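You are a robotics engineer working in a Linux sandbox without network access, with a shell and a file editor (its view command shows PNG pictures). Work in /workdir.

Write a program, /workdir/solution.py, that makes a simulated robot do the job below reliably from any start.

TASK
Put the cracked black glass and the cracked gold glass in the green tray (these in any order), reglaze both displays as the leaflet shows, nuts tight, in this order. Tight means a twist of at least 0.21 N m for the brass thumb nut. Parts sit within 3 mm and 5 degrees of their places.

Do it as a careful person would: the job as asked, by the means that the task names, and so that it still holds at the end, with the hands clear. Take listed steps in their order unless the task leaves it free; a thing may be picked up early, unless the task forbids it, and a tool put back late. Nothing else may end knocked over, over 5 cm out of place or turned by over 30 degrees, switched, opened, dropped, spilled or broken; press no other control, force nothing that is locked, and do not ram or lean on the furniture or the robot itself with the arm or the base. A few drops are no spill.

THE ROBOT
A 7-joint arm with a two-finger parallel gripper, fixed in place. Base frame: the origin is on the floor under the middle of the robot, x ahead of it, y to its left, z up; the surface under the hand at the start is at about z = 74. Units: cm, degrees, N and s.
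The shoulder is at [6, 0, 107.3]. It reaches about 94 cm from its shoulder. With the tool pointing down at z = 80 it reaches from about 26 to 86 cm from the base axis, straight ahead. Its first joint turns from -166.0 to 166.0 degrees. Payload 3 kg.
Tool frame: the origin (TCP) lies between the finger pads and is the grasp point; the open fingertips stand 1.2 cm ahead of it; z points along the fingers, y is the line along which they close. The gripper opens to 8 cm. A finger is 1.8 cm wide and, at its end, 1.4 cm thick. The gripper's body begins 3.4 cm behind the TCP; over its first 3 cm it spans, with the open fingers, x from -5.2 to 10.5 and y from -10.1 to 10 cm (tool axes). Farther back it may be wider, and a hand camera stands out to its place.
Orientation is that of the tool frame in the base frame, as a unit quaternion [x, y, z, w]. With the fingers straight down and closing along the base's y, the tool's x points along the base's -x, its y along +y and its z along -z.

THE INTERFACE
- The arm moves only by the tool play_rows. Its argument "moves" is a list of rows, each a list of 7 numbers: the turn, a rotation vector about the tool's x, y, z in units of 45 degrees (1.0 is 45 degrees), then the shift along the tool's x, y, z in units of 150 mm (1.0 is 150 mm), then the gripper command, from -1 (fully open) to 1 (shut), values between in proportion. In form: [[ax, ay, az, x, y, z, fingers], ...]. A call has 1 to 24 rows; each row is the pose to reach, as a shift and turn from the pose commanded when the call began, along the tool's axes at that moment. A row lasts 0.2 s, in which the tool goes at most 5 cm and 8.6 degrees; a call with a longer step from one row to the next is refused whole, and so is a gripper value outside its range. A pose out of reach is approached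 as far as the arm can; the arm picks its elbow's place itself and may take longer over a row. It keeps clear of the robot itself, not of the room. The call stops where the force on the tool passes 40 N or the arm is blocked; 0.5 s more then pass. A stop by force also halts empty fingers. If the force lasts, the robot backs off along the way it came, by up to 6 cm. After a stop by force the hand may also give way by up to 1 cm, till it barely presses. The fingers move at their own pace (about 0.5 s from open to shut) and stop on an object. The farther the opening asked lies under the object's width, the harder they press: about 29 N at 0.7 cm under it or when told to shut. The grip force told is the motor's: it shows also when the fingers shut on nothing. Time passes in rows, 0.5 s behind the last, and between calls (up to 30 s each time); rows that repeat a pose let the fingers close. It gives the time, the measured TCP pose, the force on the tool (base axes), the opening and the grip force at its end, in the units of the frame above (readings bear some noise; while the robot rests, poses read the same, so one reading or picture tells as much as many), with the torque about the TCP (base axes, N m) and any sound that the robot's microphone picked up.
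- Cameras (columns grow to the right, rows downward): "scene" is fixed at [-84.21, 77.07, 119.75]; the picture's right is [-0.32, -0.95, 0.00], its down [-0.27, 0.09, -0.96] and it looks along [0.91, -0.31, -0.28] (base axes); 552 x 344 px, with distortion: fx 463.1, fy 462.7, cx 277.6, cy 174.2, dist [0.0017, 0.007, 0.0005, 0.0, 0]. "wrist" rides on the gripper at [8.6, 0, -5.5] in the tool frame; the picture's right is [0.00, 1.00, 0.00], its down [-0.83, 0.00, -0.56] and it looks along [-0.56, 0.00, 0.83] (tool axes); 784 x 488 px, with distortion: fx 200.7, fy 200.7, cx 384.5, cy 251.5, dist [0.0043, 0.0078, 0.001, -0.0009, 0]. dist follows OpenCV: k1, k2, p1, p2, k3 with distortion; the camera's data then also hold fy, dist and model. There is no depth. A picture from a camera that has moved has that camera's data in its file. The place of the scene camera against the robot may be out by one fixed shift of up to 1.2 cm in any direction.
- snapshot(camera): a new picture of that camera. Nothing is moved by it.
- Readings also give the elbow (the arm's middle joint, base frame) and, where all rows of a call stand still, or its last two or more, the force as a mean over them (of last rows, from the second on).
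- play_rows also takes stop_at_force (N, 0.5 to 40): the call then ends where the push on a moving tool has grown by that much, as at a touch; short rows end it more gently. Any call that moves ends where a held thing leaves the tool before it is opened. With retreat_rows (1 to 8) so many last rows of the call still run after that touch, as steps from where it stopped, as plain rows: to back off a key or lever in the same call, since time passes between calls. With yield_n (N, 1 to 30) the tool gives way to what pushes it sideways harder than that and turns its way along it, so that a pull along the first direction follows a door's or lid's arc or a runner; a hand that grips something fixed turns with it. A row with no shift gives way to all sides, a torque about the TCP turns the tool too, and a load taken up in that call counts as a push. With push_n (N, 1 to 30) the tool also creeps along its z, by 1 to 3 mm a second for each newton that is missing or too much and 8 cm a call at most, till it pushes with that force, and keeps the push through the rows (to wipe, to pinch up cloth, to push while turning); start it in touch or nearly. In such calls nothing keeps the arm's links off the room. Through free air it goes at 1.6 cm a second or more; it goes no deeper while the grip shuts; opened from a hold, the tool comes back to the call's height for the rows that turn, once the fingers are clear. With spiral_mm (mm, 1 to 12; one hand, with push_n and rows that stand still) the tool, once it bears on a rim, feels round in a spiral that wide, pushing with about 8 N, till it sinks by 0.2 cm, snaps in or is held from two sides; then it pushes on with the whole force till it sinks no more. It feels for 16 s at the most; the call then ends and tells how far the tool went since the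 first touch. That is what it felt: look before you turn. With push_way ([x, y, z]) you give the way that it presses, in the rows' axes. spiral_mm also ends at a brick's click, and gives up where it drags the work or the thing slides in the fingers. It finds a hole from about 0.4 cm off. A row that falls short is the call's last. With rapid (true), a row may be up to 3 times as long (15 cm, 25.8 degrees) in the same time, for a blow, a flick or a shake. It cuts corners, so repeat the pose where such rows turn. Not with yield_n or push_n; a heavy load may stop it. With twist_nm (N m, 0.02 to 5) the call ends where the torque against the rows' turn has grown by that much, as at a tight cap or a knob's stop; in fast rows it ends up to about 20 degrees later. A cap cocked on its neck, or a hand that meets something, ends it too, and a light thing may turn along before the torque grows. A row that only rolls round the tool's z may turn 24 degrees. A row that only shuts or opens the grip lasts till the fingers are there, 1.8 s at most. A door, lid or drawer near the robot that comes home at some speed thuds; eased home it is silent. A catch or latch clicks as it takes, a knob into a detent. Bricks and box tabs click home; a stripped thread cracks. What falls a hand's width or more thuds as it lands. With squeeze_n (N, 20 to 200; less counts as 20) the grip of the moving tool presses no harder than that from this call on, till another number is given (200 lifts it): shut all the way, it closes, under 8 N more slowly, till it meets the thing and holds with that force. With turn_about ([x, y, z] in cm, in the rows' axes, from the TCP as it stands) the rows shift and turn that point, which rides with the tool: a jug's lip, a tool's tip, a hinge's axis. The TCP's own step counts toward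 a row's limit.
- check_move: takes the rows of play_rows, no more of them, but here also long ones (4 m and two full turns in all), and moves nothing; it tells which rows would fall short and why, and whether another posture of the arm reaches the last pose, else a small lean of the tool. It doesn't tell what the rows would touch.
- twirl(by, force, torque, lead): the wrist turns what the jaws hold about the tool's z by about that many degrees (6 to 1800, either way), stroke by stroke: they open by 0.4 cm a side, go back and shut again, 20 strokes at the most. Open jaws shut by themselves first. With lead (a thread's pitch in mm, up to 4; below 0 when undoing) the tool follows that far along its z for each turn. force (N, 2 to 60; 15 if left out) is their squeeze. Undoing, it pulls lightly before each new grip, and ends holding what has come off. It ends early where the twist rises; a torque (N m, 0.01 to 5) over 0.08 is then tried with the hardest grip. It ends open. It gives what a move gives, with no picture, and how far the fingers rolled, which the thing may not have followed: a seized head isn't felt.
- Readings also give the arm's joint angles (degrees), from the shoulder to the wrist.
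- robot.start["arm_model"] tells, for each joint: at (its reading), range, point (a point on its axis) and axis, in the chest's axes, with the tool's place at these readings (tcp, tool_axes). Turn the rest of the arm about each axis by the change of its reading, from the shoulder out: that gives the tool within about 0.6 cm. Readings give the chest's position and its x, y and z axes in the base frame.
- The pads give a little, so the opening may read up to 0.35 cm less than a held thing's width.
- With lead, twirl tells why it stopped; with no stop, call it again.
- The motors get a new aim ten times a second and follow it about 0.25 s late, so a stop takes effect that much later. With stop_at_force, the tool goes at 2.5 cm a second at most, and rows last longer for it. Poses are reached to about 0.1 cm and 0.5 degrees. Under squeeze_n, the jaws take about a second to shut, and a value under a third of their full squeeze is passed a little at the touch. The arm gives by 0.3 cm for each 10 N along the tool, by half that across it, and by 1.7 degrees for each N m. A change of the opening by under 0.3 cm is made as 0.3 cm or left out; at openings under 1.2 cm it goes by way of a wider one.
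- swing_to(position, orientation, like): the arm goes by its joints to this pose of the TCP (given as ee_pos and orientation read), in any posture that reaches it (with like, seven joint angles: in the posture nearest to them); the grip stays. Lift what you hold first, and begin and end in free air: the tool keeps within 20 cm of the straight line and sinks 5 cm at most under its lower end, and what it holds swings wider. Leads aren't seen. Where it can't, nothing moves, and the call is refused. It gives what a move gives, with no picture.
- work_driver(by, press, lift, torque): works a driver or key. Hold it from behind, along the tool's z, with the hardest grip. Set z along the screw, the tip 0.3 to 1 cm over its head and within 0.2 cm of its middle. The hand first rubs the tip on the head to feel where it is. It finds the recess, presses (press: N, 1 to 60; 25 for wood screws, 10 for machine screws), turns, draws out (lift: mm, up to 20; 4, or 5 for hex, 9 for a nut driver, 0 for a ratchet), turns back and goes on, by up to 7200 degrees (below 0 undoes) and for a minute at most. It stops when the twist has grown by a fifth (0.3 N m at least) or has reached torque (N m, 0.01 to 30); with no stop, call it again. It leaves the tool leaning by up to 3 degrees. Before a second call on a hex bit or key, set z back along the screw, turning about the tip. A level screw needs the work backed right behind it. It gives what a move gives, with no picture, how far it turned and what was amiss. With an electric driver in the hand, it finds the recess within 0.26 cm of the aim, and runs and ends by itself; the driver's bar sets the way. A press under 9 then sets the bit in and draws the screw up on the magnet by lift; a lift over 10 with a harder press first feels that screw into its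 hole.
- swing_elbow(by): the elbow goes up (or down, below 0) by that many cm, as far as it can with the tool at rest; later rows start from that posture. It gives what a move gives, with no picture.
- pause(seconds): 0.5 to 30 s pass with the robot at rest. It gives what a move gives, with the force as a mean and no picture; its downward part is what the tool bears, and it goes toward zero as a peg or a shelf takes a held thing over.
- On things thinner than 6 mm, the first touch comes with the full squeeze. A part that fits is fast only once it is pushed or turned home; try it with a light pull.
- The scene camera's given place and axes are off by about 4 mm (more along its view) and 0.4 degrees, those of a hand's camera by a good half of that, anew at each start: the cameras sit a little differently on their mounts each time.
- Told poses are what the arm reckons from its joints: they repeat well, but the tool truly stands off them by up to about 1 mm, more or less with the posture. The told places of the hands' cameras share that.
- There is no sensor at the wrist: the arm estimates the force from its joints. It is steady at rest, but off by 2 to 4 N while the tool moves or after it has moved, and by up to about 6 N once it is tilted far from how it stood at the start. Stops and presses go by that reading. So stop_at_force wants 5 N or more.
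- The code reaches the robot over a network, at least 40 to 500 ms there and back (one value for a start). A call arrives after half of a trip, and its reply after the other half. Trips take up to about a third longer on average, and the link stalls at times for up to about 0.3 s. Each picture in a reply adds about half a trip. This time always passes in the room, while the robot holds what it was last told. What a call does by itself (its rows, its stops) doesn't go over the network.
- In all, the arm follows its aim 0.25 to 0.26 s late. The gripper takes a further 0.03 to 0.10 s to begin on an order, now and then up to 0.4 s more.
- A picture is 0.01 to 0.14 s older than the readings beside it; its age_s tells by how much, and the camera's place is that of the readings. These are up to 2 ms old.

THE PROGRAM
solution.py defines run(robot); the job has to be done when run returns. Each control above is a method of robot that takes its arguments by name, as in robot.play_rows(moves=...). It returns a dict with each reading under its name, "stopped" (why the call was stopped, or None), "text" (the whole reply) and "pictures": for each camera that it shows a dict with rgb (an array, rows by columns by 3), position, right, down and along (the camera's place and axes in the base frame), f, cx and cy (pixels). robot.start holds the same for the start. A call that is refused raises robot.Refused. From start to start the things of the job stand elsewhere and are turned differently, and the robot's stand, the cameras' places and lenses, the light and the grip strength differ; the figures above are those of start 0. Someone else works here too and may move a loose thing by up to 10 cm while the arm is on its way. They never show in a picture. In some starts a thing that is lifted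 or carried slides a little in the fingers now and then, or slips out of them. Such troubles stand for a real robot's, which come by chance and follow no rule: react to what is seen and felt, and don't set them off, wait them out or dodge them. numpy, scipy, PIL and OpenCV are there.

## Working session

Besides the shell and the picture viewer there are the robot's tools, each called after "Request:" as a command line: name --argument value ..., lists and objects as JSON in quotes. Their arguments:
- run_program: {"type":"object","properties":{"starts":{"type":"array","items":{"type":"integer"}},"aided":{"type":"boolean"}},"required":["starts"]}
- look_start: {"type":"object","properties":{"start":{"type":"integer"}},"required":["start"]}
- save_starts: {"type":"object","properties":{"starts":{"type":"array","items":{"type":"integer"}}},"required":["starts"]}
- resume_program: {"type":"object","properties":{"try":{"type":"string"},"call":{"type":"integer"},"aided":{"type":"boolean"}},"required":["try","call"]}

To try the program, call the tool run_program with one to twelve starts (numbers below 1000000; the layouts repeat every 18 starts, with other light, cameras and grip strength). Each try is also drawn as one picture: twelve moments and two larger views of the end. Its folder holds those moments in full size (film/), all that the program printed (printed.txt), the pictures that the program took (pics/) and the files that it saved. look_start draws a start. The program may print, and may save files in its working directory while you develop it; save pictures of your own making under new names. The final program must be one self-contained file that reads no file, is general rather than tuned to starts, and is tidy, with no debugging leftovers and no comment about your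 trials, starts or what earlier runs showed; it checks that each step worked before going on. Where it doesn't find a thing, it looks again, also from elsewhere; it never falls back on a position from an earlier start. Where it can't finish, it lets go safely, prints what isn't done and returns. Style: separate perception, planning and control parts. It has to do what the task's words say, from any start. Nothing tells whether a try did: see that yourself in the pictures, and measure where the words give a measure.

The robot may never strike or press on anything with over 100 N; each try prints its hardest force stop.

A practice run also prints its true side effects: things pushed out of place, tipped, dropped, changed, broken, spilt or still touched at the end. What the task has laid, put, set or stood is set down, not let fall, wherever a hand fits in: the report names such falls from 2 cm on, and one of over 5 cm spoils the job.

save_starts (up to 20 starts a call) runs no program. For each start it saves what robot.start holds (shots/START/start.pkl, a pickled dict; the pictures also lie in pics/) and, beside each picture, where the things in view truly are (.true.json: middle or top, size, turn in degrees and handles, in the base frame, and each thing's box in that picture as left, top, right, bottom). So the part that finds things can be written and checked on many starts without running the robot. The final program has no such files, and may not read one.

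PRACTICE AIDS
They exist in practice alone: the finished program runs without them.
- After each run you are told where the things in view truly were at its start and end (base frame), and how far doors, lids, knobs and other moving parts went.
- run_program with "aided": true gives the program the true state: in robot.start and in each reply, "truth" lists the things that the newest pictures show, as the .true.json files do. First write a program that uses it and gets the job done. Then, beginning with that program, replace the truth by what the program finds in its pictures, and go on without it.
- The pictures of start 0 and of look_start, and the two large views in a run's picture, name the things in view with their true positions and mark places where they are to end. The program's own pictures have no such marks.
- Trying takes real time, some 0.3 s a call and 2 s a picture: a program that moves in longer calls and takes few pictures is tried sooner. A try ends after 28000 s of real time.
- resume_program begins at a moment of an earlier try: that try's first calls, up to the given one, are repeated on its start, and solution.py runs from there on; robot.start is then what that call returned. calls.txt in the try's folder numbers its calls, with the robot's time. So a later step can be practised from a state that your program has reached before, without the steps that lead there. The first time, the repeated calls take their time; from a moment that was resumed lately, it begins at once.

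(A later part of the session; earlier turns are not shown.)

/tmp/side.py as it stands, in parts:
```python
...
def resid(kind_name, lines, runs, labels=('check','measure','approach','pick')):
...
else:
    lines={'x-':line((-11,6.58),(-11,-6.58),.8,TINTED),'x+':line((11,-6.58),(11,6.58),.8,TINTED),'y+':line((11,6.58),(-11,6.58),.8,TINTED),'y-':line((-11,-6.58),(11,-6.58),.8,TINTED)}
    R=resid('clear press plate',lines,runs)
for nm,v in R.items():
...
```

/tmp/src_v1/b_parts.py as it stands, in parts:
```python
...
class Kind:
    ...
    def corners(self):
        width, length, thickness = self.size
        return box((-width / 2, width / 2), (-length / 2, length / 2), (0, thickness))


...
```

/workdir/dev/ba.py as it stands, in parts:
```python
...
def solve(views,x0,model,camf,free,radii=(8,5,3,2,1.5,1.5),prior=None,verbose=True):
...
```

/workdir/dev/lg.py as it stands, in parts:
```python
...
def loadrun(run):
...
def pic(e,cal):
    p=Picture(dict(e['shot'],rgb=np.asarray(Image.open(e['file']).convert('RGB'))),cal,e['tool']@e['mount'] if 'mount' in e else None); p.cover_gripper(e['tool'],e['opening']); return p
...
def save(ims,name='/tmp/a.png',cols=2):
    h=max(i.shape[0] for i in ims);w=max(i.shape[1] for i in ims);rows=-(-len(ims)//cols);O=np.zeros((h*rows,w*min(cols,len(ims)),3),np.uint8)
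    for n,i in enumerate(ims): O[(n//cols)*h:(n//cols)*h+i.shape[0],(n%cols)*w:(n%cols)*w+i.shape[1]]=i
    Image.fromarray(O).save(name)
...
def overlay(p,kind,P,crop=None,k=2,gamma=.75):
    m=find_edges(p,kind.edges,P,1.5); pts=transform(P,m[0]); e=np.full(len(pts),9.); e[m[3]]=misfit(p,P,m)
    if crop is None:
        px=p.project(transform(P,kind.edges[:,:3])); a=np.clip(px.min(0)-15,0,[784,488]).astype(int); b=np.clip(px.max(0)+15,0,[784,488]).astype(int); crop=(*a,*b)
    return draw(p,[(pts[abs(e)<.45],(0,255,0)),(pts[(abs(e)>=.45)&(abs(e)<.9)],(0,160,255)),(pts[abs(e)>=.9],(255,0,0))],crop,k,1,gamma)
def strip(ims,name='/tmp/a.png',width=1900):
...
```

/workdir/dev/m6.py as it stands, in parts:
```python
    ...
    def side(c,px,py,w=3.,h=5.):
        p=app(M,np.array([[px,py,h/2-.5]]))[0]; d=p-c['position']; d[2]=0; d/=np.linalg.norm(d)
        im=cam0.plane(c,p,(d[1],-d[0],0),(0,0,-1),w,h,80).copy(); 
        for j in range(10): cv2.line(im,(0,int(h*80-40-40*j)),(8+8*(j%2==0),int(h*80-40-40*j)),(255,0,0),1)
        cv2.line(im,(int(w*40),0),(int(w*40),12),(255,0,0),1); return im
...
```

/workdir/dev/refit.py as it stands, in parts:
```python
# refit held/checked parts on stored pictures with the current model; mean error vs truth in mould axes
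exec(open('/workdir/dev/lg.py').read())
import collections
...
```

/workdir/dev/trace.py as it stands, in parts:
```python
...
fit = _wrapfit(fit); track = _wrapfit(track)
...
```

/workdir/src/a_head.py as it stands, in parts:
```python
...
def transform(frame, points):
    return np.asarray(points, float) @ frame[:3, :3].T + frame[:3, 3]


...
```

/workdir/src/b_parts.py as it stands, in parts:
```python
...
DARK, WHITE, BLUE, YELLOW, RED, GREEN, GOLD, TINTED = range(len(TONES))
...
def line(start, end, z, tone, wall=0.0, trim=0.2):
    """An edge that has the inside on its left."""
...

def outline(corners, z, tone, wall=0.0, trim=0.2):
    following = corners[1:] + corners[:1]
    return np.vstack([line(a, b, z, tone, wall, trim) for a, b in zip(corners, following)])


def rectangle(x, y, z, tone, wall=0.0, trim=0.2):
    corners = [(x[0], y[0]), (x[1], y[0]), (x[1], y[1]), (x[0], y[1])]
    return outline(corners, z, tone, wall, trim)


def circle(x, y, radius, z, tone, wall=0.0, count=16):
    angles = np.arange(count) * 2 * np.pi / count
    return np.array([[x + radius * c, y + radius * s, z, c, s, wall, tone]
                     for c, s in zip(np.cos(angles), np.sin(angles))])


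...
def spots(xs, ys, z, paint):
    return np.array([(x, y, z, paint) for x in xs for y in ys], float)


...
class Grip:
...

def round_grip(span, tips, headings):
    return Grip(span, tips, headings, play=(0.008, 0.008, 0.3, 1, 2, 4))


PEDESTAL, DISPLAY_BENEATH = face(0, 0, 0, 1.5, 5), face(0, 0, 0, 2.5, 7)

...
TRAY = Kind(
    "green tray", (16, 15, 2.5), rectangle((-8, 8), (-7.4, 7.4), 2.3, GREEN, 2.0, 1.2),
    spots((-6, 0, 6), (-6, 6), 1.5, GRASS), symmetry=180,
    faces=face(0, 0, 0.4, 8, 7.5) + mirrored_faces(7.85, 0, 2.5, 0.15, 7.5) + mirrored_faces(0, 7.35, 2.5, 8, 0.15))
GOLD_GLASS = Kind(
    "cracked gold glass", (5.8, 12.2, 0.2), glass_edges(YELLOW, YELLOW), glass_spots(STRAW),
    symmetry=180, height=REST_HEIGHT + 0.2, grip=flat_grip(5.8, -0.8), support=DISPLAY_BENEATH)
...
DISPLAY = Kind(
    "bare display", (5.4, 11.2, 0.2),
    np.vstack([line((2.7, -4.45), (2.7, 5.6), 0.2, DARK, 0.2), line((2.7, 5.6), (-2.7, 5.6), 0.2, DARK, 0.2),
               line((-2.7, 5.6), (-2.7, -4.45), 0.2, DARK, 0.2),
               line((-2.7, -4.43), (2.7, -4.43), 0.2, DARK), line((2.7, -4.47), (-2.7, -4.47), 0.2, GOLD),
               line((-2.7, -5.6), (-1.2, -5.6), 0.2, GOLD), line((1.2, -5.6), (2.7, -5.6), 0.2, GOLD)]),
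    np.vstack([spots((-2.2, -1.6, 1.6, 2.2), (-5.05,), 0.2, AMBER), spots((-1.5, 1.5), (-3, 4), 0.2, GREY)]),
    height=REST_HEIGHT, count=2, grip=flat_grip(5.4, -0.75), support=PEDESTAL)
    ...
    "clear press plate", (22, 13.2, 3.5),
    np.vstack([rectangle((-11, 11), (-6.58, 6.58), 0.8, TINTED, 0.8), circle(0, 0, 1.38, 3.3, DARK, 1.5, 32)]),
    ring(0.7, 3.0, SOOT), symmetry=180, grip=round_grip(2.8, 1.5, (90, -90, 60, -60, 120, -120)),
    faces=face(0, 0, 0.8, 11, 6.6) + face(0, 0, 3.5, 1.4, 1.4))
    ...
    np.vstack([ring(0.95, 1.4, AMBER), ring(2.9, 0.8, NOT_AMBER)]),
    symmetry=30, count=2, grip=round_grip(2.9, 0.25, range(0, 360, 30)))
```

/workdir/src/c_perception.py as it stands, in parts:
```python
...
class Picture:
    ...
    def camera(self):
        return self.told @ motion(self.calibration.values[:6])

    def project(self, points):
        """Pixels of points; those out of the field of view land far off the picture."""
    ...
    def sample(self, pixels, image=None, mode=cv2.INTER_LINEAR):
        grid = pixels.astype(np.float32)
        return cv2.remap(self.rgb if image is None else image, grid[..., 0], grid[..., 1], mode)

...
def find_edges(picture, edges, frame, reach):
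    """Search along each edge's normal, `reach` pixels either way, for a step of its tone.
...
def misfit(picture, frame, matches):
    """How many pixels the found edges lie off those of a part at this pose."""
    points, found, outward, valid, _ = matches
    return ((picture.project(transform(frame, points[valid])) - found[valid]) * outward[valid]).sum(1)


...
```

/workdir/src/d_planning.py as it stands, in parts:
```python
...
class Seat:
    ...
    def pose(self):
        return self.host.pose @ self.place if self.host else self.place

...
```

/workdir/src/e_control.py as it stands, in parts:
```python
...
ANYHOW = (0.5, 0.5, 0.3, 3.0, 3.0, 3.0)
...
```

View /tmp/a.png

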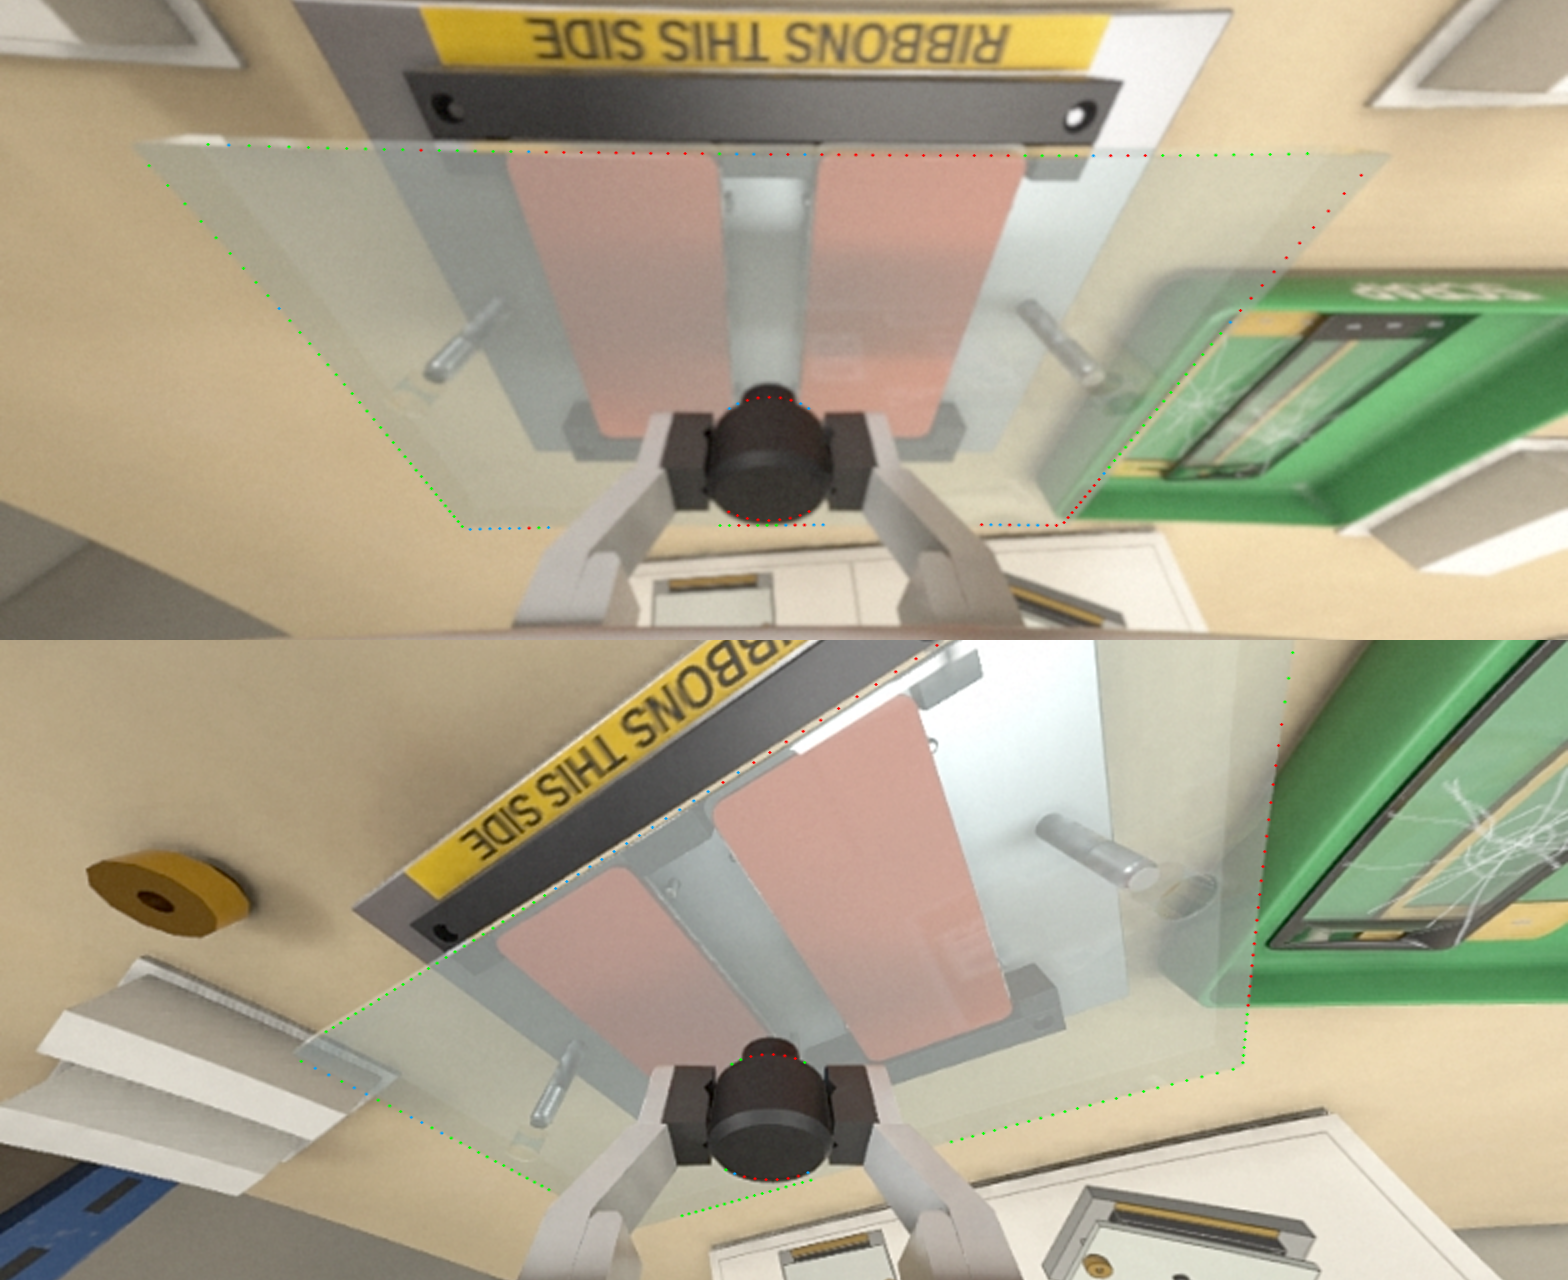

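```bash
cd /workdir && python3 - <<'EOF'
s=open('src/b_parts.py').read()
s=s.replace("rectangle((-11, 11), (-6.58, 6.58), 0.8, TINTED, 0.8), circle(0, 0, 1.38, 3.3, DARK, 1.5, 32)","rectangle((-11, 11), (-6.6, 6.6), 0.8, TINTED), circle(0, 0, 1.38, 3.4, DARK, 1.6, 32)")
open('src/b_parts.py','w').write(s)
EOF
python3 dev/refit.py 027 plate
cat > /tmp/v.py <<'EOF'
exec(open('/workdir/dev/lg.py').read())
ims=[]
for run in ('027_start15','027_start12','027_start8'):
    M,cal,E=loadrun(run); n=0
    for i,e in enumerate(E):
        for name,g,P,m in e['fits']:
            if name=='bare display' and e['label'].startswith(('check','pick')) and m>.7 and n<2:
                p=pic(e,cal); P=fit(DISPLAY,P,[p],ANYHOW).pose; eye=np.linalg.solve(P,p.camera[:,3])[:3]
                if eye[1]>0: continue
                xs=np.arange(-3.2,3.2,.01); ys=np.arange(-7,-2.5,.01); x,y=np.meshgrid(xs,ys)
                im=np.clip(255*(p.sample(p.project(transform(P,np.stack([x,y,x*0+.2],-1))),mode=cv2.INTER_CUBIC).clip(0,255)/255)**.7,0,255).astype(np.uint8).copy()
                for a in np.arange(-3,3.1,.5):
                    for b in np.arange(-7,-2.5,.5): cv2.circle(im,(int((a+3.2)*100),int((b+7)*100)),2 if (a%1 or b%1) else 3,(0,255,255) if (a%1 or b%1) else (255,0,255),-1)
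                cv2.putText(im,str(eye.round(1)),(5,20),0,.6,(255,0,0),2)
                ims.append(im); n+=1
strip(ims,width=1950)
EOF
python3 /tmp/v.py
```

```text
 2 preplM  +2,+15, -2,+37 sd2 | preplC  -1, +0, -1,+83 sd0
 4 preplM  -6, -1, -1,+62 sd3 | preplC  -1, -1, -7,+73 sd0
 5 
 6 preplM  -6, +7,+10,+60 sd1 | preplC  +1, +1, -0,+79 sd0
 8 preplM  -1, +9,+10,+64 sd4 | preplC  -7, +6, -1,+74 sd0
10 preplM  -6,+10, -4,+44 sd4 | preplC  -7, -4, -5,+72 sd0
11 
12 preplM  +4, +8, +5,+70 sd3 | preplC  -2,+10, -5,+85 sd0
13 
15 preplM  -9,+16, +7,+48 sd4 | preplC  -5, +9, +7,+85 sd0
16 
17 preplM  -2, +5, +7,+66 sd6 | preplC -13, +2, -2,+67 sd0
```

View /tmp/a.png

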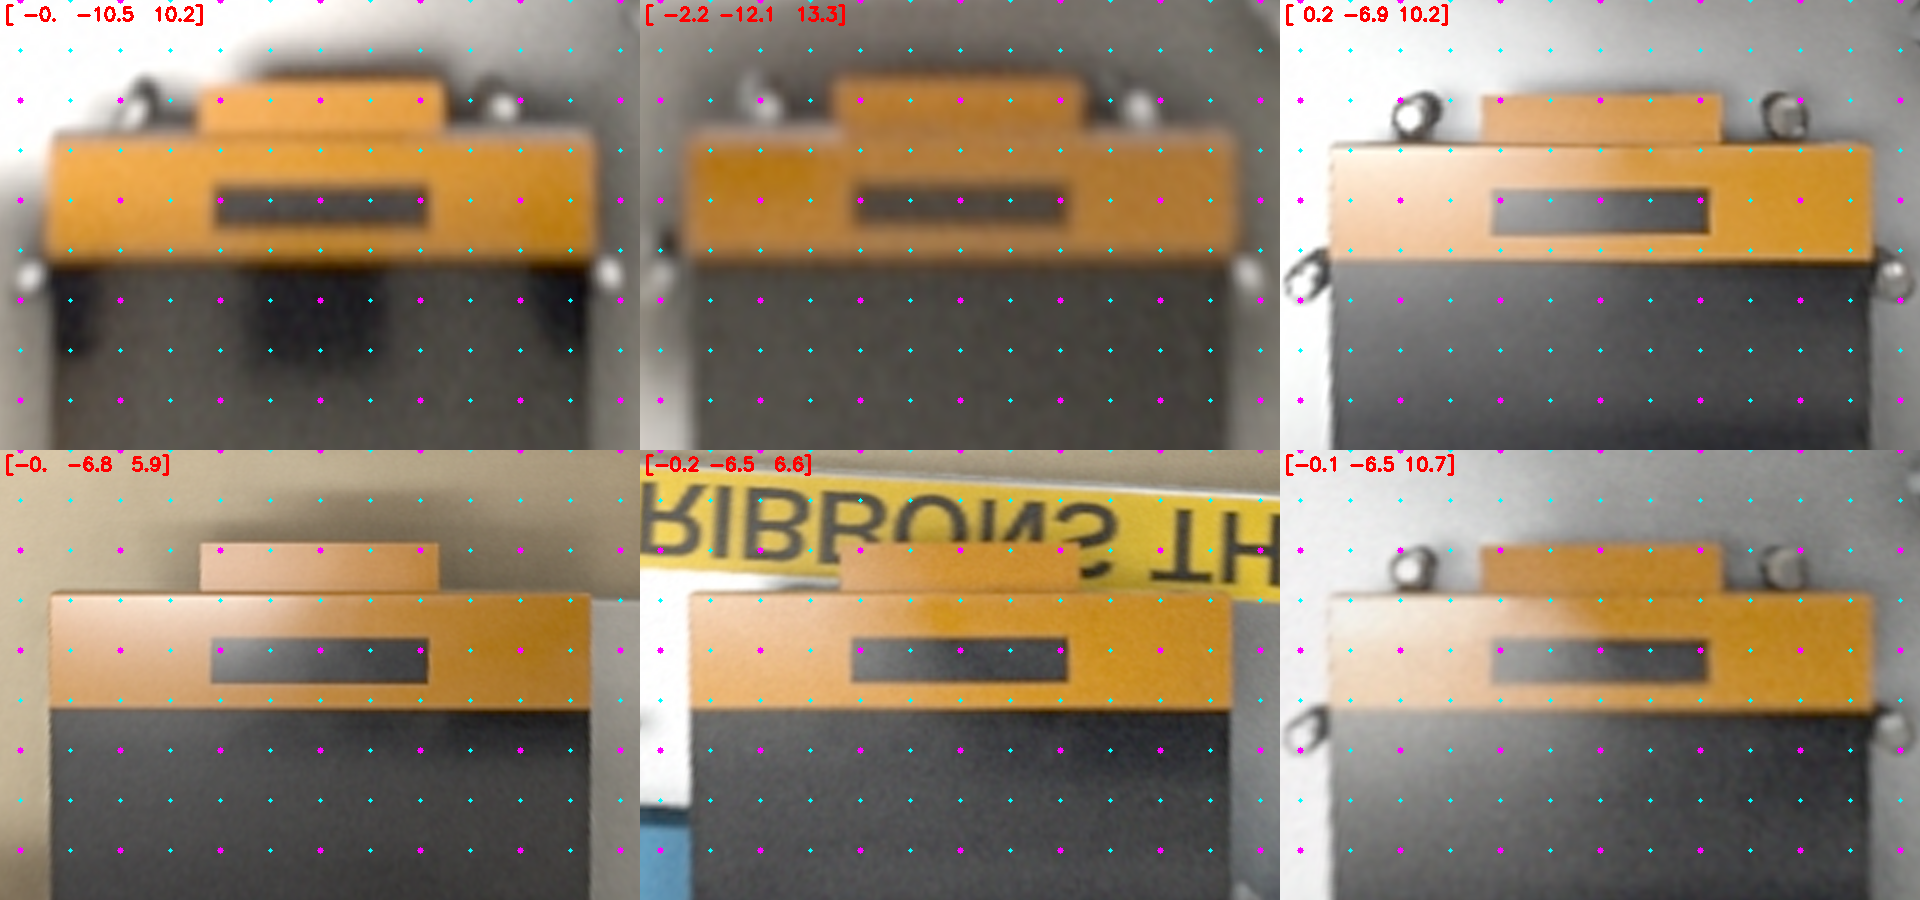

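```bash
cd /workdir && python3 - <<'EOF'
s=open('src/b_parts.py').read()
old=s[s.index('    np.vstack([line((2.7, -4.45), (2.7, 5.6)'):s.index('    np.vstack([spots((-2.2, -1.6, 1.6, 2.2)')]
new='''    np.vstack([chain([(2.7, -4.45), (2.7, 5.6), (-2.7, 5.6), (-2.7, -4.45)], 0.2, DARK, 0.2),
               chain([(1.2, -5.6), (2.7, -5.6), (2.7, -4.45), (-2.7, -4.45), (-2.7, -5.6), (-1.2, -5.6)],
                     0.2, YELLOW),
               rectangle((-1.08, 1.08), (-5.15, -4.7), 0.2, BLUE, trim=0.15)]),
'''
s=s.replace(old,new)
s=s.replace('''def outline(corners, z, tone, wall=0.0, trim=0.2):
    following = corners[1:] + corners[:1]
    return np.vstack([line(a, b, z, tone, wall, trim) for a, b in zip(corners, following)])
''','''def chain(corners, z, tone, wall=0.0, trim=0.2):
    return np.vstack([line(a, b, z, tone, wall, trim) for a, b in zip(corners, corners[1:])])


def outline(corners, z, tone, wall=0.0, trim=0.2):
    return chain(corners + corners[:1], z, tone, wall, trim)
''')
s=s.replace('''def round_grip(span, tips, headings):
    return Grip(span, tips, headings, play=(0.008, 0.008, 0.3, 1, 2, 4))


''','')
s=s.replace('''symmetry=180, grip=round_grip(2.8, 1.5, (90, -90, 60, -60, 120, -120)),''','''symmetry=180,
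    grip=Grip(2.8, 1.5, (90, -90, 60, -60, 120, -120), play=(0.1, 0.008, 0.3, 1, 2, 4)),''')
s=s.replace('grip=round_grip(2.9, 0.25, range(0, 360, 30))','grip=Grip(2.9, 0.25, range(0, 360, 30), play=(0.008, 0.008, 0.3, 1, 2, 4))')
open('src/b_parts.py','w').write(s)
EOF
python3 dev/refit.py 027 plate; python3 dev/refit.py 027 display
```

```text
 2 preplM  +2, +0, +4,+63 sd2 | preplC  -1, +0, -1,+83 sd0
 4 preplM  -3, -5, +0,+75 sd2 | preplC  -1, -1, -7,+73 sd0
 5 
 6 preplM  -2, -1,+11,+73 sd2 | preplC  +1, +1, -0,+79 sd0
 8 preplM  -3, +5,+10,+78 sd3 | preplC  -7, +6, -1,+74 sd0
10 preplM  -7, -4, +0,+66 sd4 | preplC  -7, -4, -5,+72 sd0
11 
12 preplM  +3, +6, +6,+76 sd1 | preplC  -2,+10, -5,+85 sd0
13 
15 preplM -10, +1,+13,+65 sd2 | preplC  -5, +9, +7,+85 sd0
16 
17 preplM  -4, +3, +7,+72 sd4 | preplC -13, +2, -2,+67 sd0
 2 bardiM  -1, +2, +5,+85 sd4 | bardiC  +2, +2, +3,+85 sd1
 4 bardiM  -6, -1, +2,+93 sd2 | bardiC  -3, -2, -4,+82 sd1
 5 bardiM  -1, +2,+12,+92 sd4 | bardiC  +3, +3, +4,+85 sd4
 6 bardiM  -5, -3,+11,+90 sd4 | bardiC  -2, -2, +3,+82 sd6
 8 bardiM  -2, +4,+11,+85 sd2 | bardiC  +1, +4, +4,+82 sd0
10 bardiM  -6, +1, +5,+89 sd3 | bardiC  -4, +2, -2,+90 sd1
11 
12 bardiM  +0, +4, +4,+90 sd3 | bardiC  +0, -0, -1,+84 sd2
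13 bardiM  -1, +2, +4,+87 sd2 | bardiC  +1, +2, -4,+84 sd4
15 bardiM  -6, +7,+24,+85 sd4 | bardiC  -5, +7,+15,+87 sd4
16 bardiM  -6, -4, +5,+82 sd2 | bardiC  -7, -5, +0,+82 sd2
17 bardiM  -9, -0, +5,+85 sd2 | bardiC  -9, +0, +2,+83 sd1
```

```bash
cd /workdir; for k in "guide" "white" "pad" "nut"; do python3 dev/refit.py 027 $k | grep M; done
```

```text
 2 guibaM  +2, -1,+11,+62 sd5 | guibaC +10, -4, -1,+69 sd4
 4 guibaM  -4, -3, +3,+62 sd3 | guibaC  +1, -1, -7,+71 sd5
 5 guibaM  +2, -2, +8,+69 sd3 | guibaC  +3, +2, +1,+68 sd3
 6 guibaM  -9, +0, +5,+61 sd4 | guibaC  -7, -3, +4,+73 sd2
 8 guibaM  -2, +4, +8,+65 sd2 | guibaC  +1, +4, +3,+66 sd0
10 guibaM  -5, +1, +4,+72 sd4 | guibaC  -2, +1, -3,+78 sd0
12 guibaM  -3, +3, +3,+72 sd5 | guibaC  +2, +5, +2,+73 sd4
13 guibaM  -7, +4, -3,+68 sd2 | guibaC  -1, -4, +1,+69 sd0
15 guibaM  -6, +6,+21,+65 sd4 | guibaC  -6, +8, +6,+63 sd2
16 guibaM  -2, -7, +2,+71 sd0 | guibaC  +1, -4, +2,+72 sd0
17 guibaM  -8, -1,+31,+63 sd4 | guibaC  -8, -0, +2,+69 sd3
 2 whiglM  +1, +4, +8,+93 sd4 | whiglC  +3, +5, +7,+97 sd1
 4 whiglM  -4, -1, +1,+92 sd4 | whiglC  -3, -5, +3,+98 sd1
 5 whiglM  +2, +1, +3,+98 sd2 | whiglC  +1, +3, +9,+99 sd0
 6 whiglM  -4, +3, +2,+91 sd3 | whiglC  -4, +3, +5,+95 sd2
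 8 whiglM  -1, +7, +6,+92 sd3 | whiglC  -2, +6, +7,+98 sd4
10 whiglM  -6, -2, +4,+88 sd2 | whiglC  -5, -1, +4,+95 sd2
12 whiglM  -0, +3, +2,+93 sd3 | whiglC  -1, +5, +3,+97 sd0
15 whiglM  -4, +4,+17,+92 sd3 | whiglC  -3, +2,+20,+95 sd2
17 whiglM  -9, +2, +7,+95 sd5 | whiglC  -7, +7, +3,+98 sd2
 2 prepaM  -0, +5, +2,+100 sd5 | prepaC  +6, +6, +6,+100 sd1
 4 prepaM  -3, -3, -2,+98 sd3 | prepaC  -2, -5, -1,+100 sd1
 6 prepaM  -4, +1, -2,+100 sd3 | prepaC  -1, +0, +2,+100 sd3
 8 prepaM  -0, +3,+11,+100 sd3 | prepaC  +0, +9, +6,+100 sd1
10 prepaM  -3, +2, +0,+99 sd4 | prepaC  -6, +8, +2,+100 sd7
12 prepaM  +0, +3, -3,+100 sd4 | prepaC  -1, +3, -0,+100 sd1
15 prepaM  -5, +2,+17,+98 sd3 | prepaC  -5, +7,+18,+100 sd0
17 prepaM  -7, +2,+11,+100 sd3 | prepaC -11, +2, +1,+100 sd2
 2 thunuM  +4, -1, +5,+84 sd3 | thunuC  +5,+13, -0,+100 sd2
 4 thunuM  +0, -4, +4,+85 sd3 | thunuC  +4, +3,-12,+99 sd5
 6 thunuM  -5, -2, +2,+91 sd5 | thunuC  -3, -3, +0,+97 sd0
 8 thunuM  -2, +5, +5,+91 sd6 | thunuC  +6, +9, -2,+99 sd5
10 thunuM  -4, -5, +4,+82 sd2 | thunuC  -2, +6,-10,+100 sd2
12 thunuM  +3, +3, -4,+88 sd2 | thunuC  +3, +5, +1,+99 sd3
15 thunuM  -7, +5,+16,+89 sd1 | thunuC  +2,+12, +2,+99 sd2
17 thunuM  -6, -5, +4,+86 sd6 | thunuC  -5, +6, -5,+100 sd3
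```

```bash
cd /workdir && python3 dev/st.py 027; sed -n 1,40p runs/027_start11*/trace.txt; sed -n 1,14p runs/027_start5*/trace.txt; sed -n 1,14p runs/027_start15*/trace.txt
```

```text
027_start2 blagl:. guiba:g..s... whigl:g..s... prepl:g..s@. thunu:g..s. thunu:g..s. real 1331s c
027_start4 guiba:NF guiba:Fg... prepa:gL6... thunu:g..s. real 1335s c
027_start5 golgl:gF guiba:(+0.2).(-0.2).s... whigl:g[DROP]F real 420s cp
027_start6 guiba:g[DROP]FgL6[DROP]F prepa:gL12... thunu: real 668s cp
027_start8 bardi:g[DROP]F whigl:g..s... thunu:g..s. real 1435s c
027_start10 blagl:. bardi:NF guiba:gL24... thunu:g..s. real 1396s c
027_start11 golgl:gL12.FPF real 150s cp
027_start12 guiba:gL12... whigl:g..s... prepa:gL12... real 1237s c
027_start13 guiba: real 239s cp
027_start15 golgl:gF bardi:.....Fg... bardi:NF guiba:NF guiba:.. whigl:g..s... whigl:g..s... prepa:gL24... prepl:g..s@. thunu:g..s.F thunu:g..s. real 1359s c
027_start16 bardi:g..(+0.3).. guiba: real 243s cp
027_start17 bardi:NF guiba:(-1.0).(+0.9).s. prepa:gL12... thunu:g..s. thunu:g..s. real 1260s c
start
mould [46.23 47.82 76.04] -45.00 cal [-0.   -0.09 -0.1   0.06  0.13  0.06  1.12  0.69 -0.2   0.  ]
stock tray glass glass pad pad glass bar bar nut nut plate glass leaflets (-2.00 26.00 -2.00 y-1.5 t0.0,0.0) (-85.00 26.50 -2.00 y-1.5 t0.0,0.0)
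cracked gold glass at (-16.68 -0.48 0.65 y4.3 t0.0,-0.0) t=52.1 #28
  #30 refresh      (-16.74 -0.66 0.73 y4.3 t-0.0,-0.0) m0.71 moved 0.20/0.0 err[ 0.03 -0.02]
  grasp h90 [ 0.   2.8 -0.8] lean 12 open 7.2
  #36 refresh      (-16.74 -0.69 0.74 y4.4 t-0.1,0.0) m0.69 moved 0.05/0.1 err[ 0.01 -0.04]
  #41 measure_hold (-23.07 16.30 6.34 y177.7 t-0.4,0.0) m0.78 moved 0.05/0.3 err[0.04 0.06] hold[2.99 0.03 0.96]
  #42 refresh      (-21.69 15.88 -1.91 y177.9 t0.0,0.0) m0.38 moved 0.36/0.3 err[-0.08 -0.11]
  LOOK_FOR green tray #42
   found (-22.46 16.90 -2.70 y91.2 t3.8,2.2)
  put_back holding=True
  LOOK_FOR cracked gold glass #58
   found (-16.50 -0.43 0.67 y3.2 t-0.0,-0.0)
  put_back holding=False
real 150s cpu 14s pictures 26
start
mould [46.26 40.74 76.05] -45.05 cal [ 0.21  0.14  0.04  0.26 -0.16  0.07  0.43  0.64 -0.05  0.  ]
stock tray glass glass pad pad glass bar bar nut nut plate glass leaflets (-1.50 25.50 -2.00 y-4.5 t0.0,0.0) (-85.00 25.50 -2.00 y-0.0 t0.0,0.0)
cracked gold glass at (-18.65 -11.32 0.66 y173.7 t-0.0,-0.0) t=59.1 #28
  #30 refresh      (-18.66 -11.28 0.67 y173.9 t0.0,0.0) m0.82 moved 0.06/0.2 err[0.1  0.08]
  grasp h-90 [ 0.   0.  -0.8] lean 0 open 7.2
  #36 refresh      (-18.70 -11.54 0.71 y173.8 t-0.0,-0.0) m0.34 moved 0.27/0.1 err[-0.12 -0.09]
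  put_back holding=False
  LOOK_FOR cracked gold glass #37
   found (-18.66 -11.54 0.71 y173.8 t-1.7,-0.3)
  #43 refresh      (-18.72 -11.57 0.74 y173.6 t-1.0,-0.7) m0.86 moved 0.07/0.7 err[-0.15 -0.09]
  grasp h-90 [ 0.   0.  -0.8] lean 0 open 7.2
  #49 refresh      (-18.74 -11.55 0.72 y173.8 t0.0,2.0) m0.54 moved 0.03/2.9 err[-0.16 -0.06]
  #53 measure_hold (-26.02 7.84 3.15 y95.6 t0.3,-1.2) m0.72 moved 0.23/1.4 err[ 0.03 -0.01] hold[-0.21  0.03  0.41]
start
mould [49.78 44.36 76.13] -44.95 cal [-0.05  0.05 -0.29 -0.04  0.26  0.03  1.04  0.42  0.01  0.  ]
stock tray glass glass pad pad glass bar bar nut plate glass leaflets (-7.00 22.50 -2.00 y7.5 t0.0,0.0) (-85.00 26.00 -2.00 y-1.5 t0.0,0.0)
cracked gold glass at (-21.18 -9.69 0.59 y-2.1 t0.0,0.0) t=51.8 #28
  #30 refresh      (-21.17 -9.67 0.68 y-1.8 t-0.0,0.0) m0.65 moved 0.03/0.3 err[0.06 0.17]
  grasp h90 [-0.  -0.  -0.8] lean 0 open 7.2
  #36 refresh      (-21.19 -10.00 0.74 y-1.8 t-0.0,0.0) m0.46 moved 0.33/0.0 err[-0.18 -0.05]
  put_back holding=False
  LOOK_FOR cracked gold glass #37
   found (-21.15 -9.97 0.77 y-1.9 t2.6,-0.2)
  #43 refresh      (-21.19 -9.97 0.74 y-1.8 t1.4,-0.4) m0.88 moved 0.05/1.2 err[-0.16 -0.02]
  grasp h90 [ 0.   0.  -0.8] lean 0 open 7.2
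  #49 refresh      (-21.19 -9.99 0.74 y-1.8 t0.6,-0.9) m0.62 moved 0.03/1.0 err[-0.18 -0.04]
  #53 measure_hold (-22.61 7.24 2.89 y-0.2 t-0.8,1.2) m0.76 moved 0.20/1.4 err[-0.02  0.06] hold[-0.17 -0.02  0.45]
```

```bash
cd /workdir && cat > /tmp/v.py <<'EOF'
exec(open('/workdir/dev/lg.py').read())
ims=[]
for run in ('027_start15','027_start5'):
    M,cal,E=loadrun(run); n=0
    for i,e in enumerate(E):
        for name,g,P,m in e['fits']:
            if name=='cracked gold glass' and n<2:
                p=pic(e,cal); ims.append(overlay(p,GOLD_GLASS,P,(250,90,520,400),3)); n+=1
M,cal,E=loadrun('027_start11')
for e in E:
    for name,g,P,m in e['fits']:
        if name=='green tray': t=overlay(pic(e,cal),TRAY,P,(0,0,784,488),2)
save(ims,'/tmp/a.png',2); save([t],'/tmp/b.png')
EOF
python3 /tmp/v.py
```

```text
(no output)
```

View /tmp/a.png

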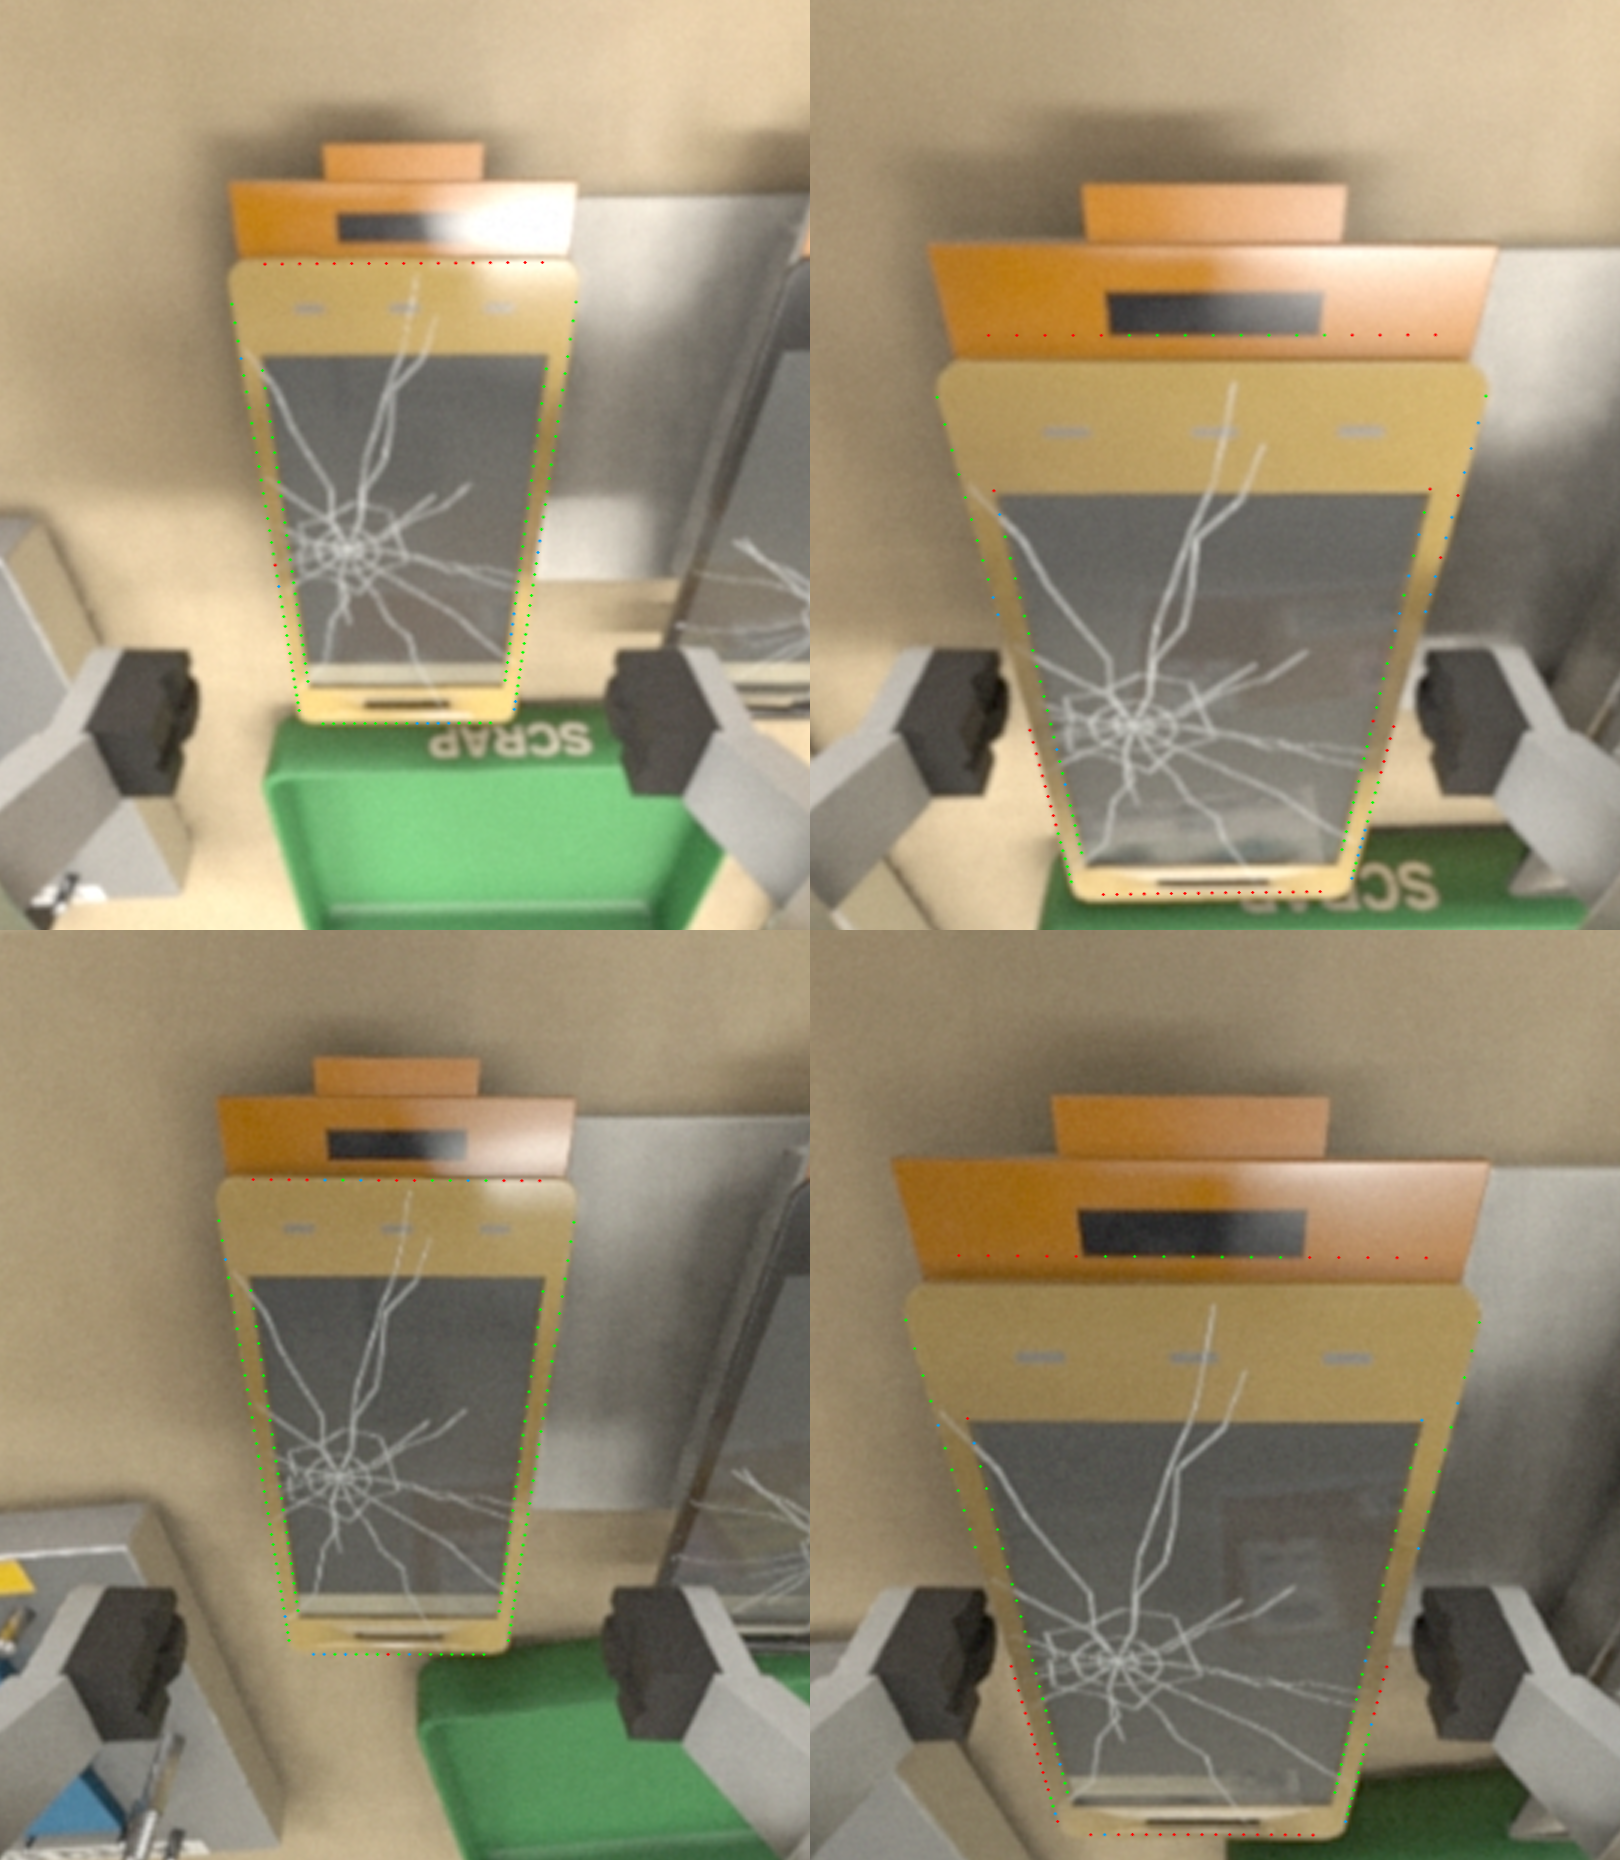

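View /tmp/b.png

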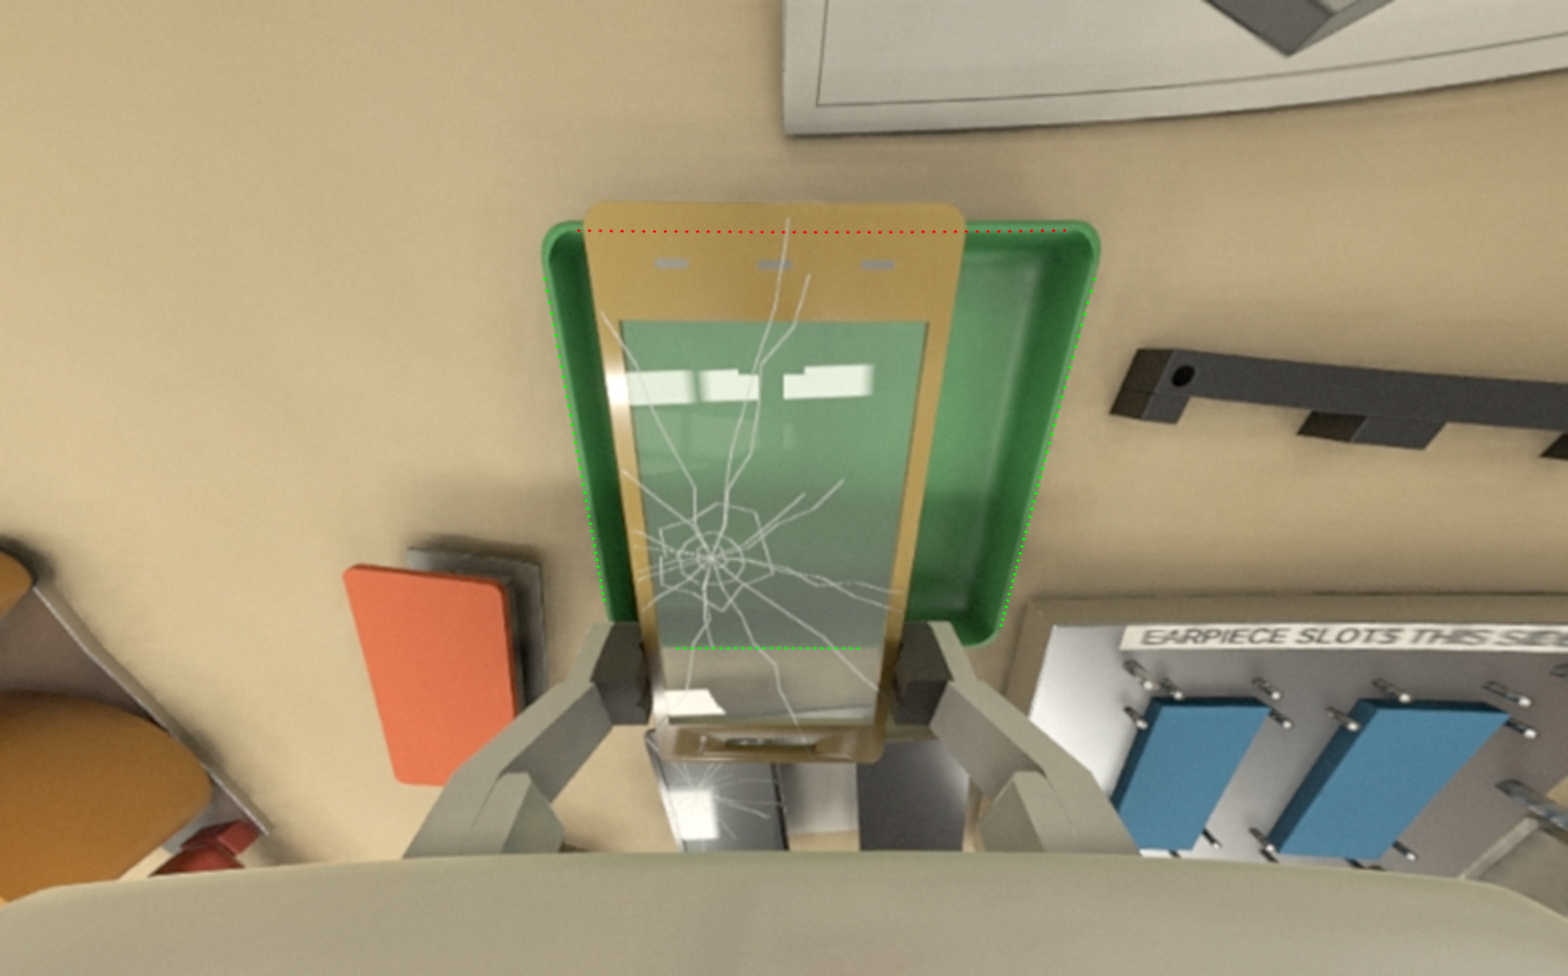

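```bash
cd /workdir && cat >> /tmp/side.py <<'EOF'
EOF
python3 - <<'EOF'
s=open('/tmp/side.py').read()
s=s.replace("else:\n    lines={'x-'","""elif sys.argv[1]=='g':
    lines={'w-':line((2.55,-4.5),(-2.55,-4.5),.2,WHITE),'w+':line((-2.55,4.6),(2.55,4.6),.2,WHITE),'e-':line((-2.3,-6.1),(2.3,-6.1),.2,WHITE),'e+':line((2.3,6.1),(-2.3,6.1),.2,WHITE)}
    R=resid('new white glass',lines,runs,('check','measure','refresh','approach','pick'))
else:\n    lines={'x-'""")
open('/tmp/side.py','w').write(s)
EOF
python3 /tmp/side.py g
cat > /tmp/v.py <<'EOF'
exec(open('/workdir/dev/lg.py').read())
rows=[]
for s in (2,4,5,6,8,10,12,13,15,16,17):
    M,cal,E=loadrun(f'027_start{s}/../027_start{s}')
    T=[t for t in E[12]['truth']+E[11]['truth']+E[13]['truth'] if t['name']=='green tray'][0]
    P=pose(*T['centre'][:2],74.0,T['yaw'])
    for e in E[:14]:
        p=pic(e,cal); eye=np.linalg.solve(P,p.camera[:,3])[:3]
        if np.hypot(*eye[:2])>30: continue
        for nm,L in {'x':line((8,-6),(8,6),2.5,GREEN),'x ':line((-8,6),(-8,-6),2.5,GREEN),'y':line((6,7.5),(-6,7.5),2.5,GREEN),'y ':line((-6,-7.5),(6,-7.5),2.5,GREEN)}.items():
            m=find_edges(p,L,P,7.0)
            if m[3].sum()<15: continue
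            er=misfit(p,P,m); pts=m[0][m[3]]; n=np.r_[L[0,3:5],0]
            sc=((p.project(transform(P,pts+0.01*n))-p.project(transform(P,pts)))*m[2][m[3]]).sum(1)/0.01
            rows.append((nm.strip()=='y',((eye-pts.mean(0))@n)/(eye[2]-2.5),np.median(-er/sc)))
a=np.array(rows); print(T)
for y in (0,1):
    for lo,hi in ((-9,-1.3),(-1.3,-.8),(-.8,-.4),(-.4,0),(0,.2),(.2,.4),(.4,.8),(.8,9)):
        k=(a[:,1]>lo)&(a[:,1]<=hi)&(a[:,0]==y)
        if k.sum(): print('xy'[y],f'slope {a[k,1].mean():5.2f} n{k.sum():3d} outward {np.median(a[k,2]):+.3f} sd {a[k,2].std():.3f}')
EOF
python3 /tmp/v.py
```

```text
w- 86
   slope -0.41 n  7 outward +0.021 sd 0.037 px/cm 31.2
   slope -0.30 n 79 outward +0.053 sd 0.048 px/cm 29.7
w+ 93
   slope  1.70 n 93 outward -0.176 sd 0.112 px/cm 9.6
e- 93
   slope  0.07 n 93 outward -0.010 sd 0.043 px/cm 41.1
e+ 93
   slope -2.12 n 72 outward +0.095 sd 0.174 px/cm 8.4
   slope -1.27 n 21 outward +0.061 sd 0.115 px/cm 8.5Traceback (most recent call last):
  File "/tmp/v.py", line 5, in <module>
    T=[t for t in E[12]['truth']+E[11]['truth']+E[13]['truth'] if t['name']=='green tray'][0]
      ~~~~~~~~~~~~~~~~~~~~~~~~~~~~~~~~~~~~~~~~~~~~~~~~~~~~~~~~~~~~~~~~~~~~~~~~~~~~~~~~~~~~^^^
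IndexError: list index out of range
```

```bash
cd /workdir && sed -i "s/T=\[t for t in E\[12\]\['truth'\]+E\[11\]\['truth'\]+E\[13\]\['truth'\] if t\['name'\]=='green tray'\]\[0\]/T=[t for e in E[:14] for t in e['truth'] if 'size' in t and t['name'] in ('scrap',)][0]/; s/T\['centre'\]/T['top']/" /tmp/v.py && python3 /tmp/v.py
```

```text
{'name': 'scrap', 'top': [31.6, 67.1, 74.4], 'size': [15.4, 14.4], 'yaw': -45.0}
x slope -1.57 n 33 outward -0.093 sd 0.098
x slope -1.12 n 24 outward -0.111 sd 0.083
x slope -0.55 n 12 outward -0.105 sd 0.085
x slope -0.09 n 12 outward -0.011 sd 0.056
x slope  0.10 n  6 outward +0.073 sd 0.079
x slope  0.32 n 13 outward +0.077 sd 0.144
x slope  0.66 n 40 outward +0.034 sd 0.298
x slope  0.94 n 11 outward +0.008 sd 0.069
y slope -1.53 n 14 outward -0.158 sd 0.088
y slope -1.13 n 32 outward -0.122 sd 0.091
y slope -0.65 n 20 outward -0.054 sd 0.066
y slope -0.17 n 22 outward -0.029 sd 0.066
y slope  0.08 n  9 outward +0.031 sd 0.060
y slope  0.30 n 26 outward +0.135 sd 0.079
y slope  0.61 n 20 outward +0.187 sd 0.193
y slope  0.90 n  7 outward +0.111 sd 0.072
```

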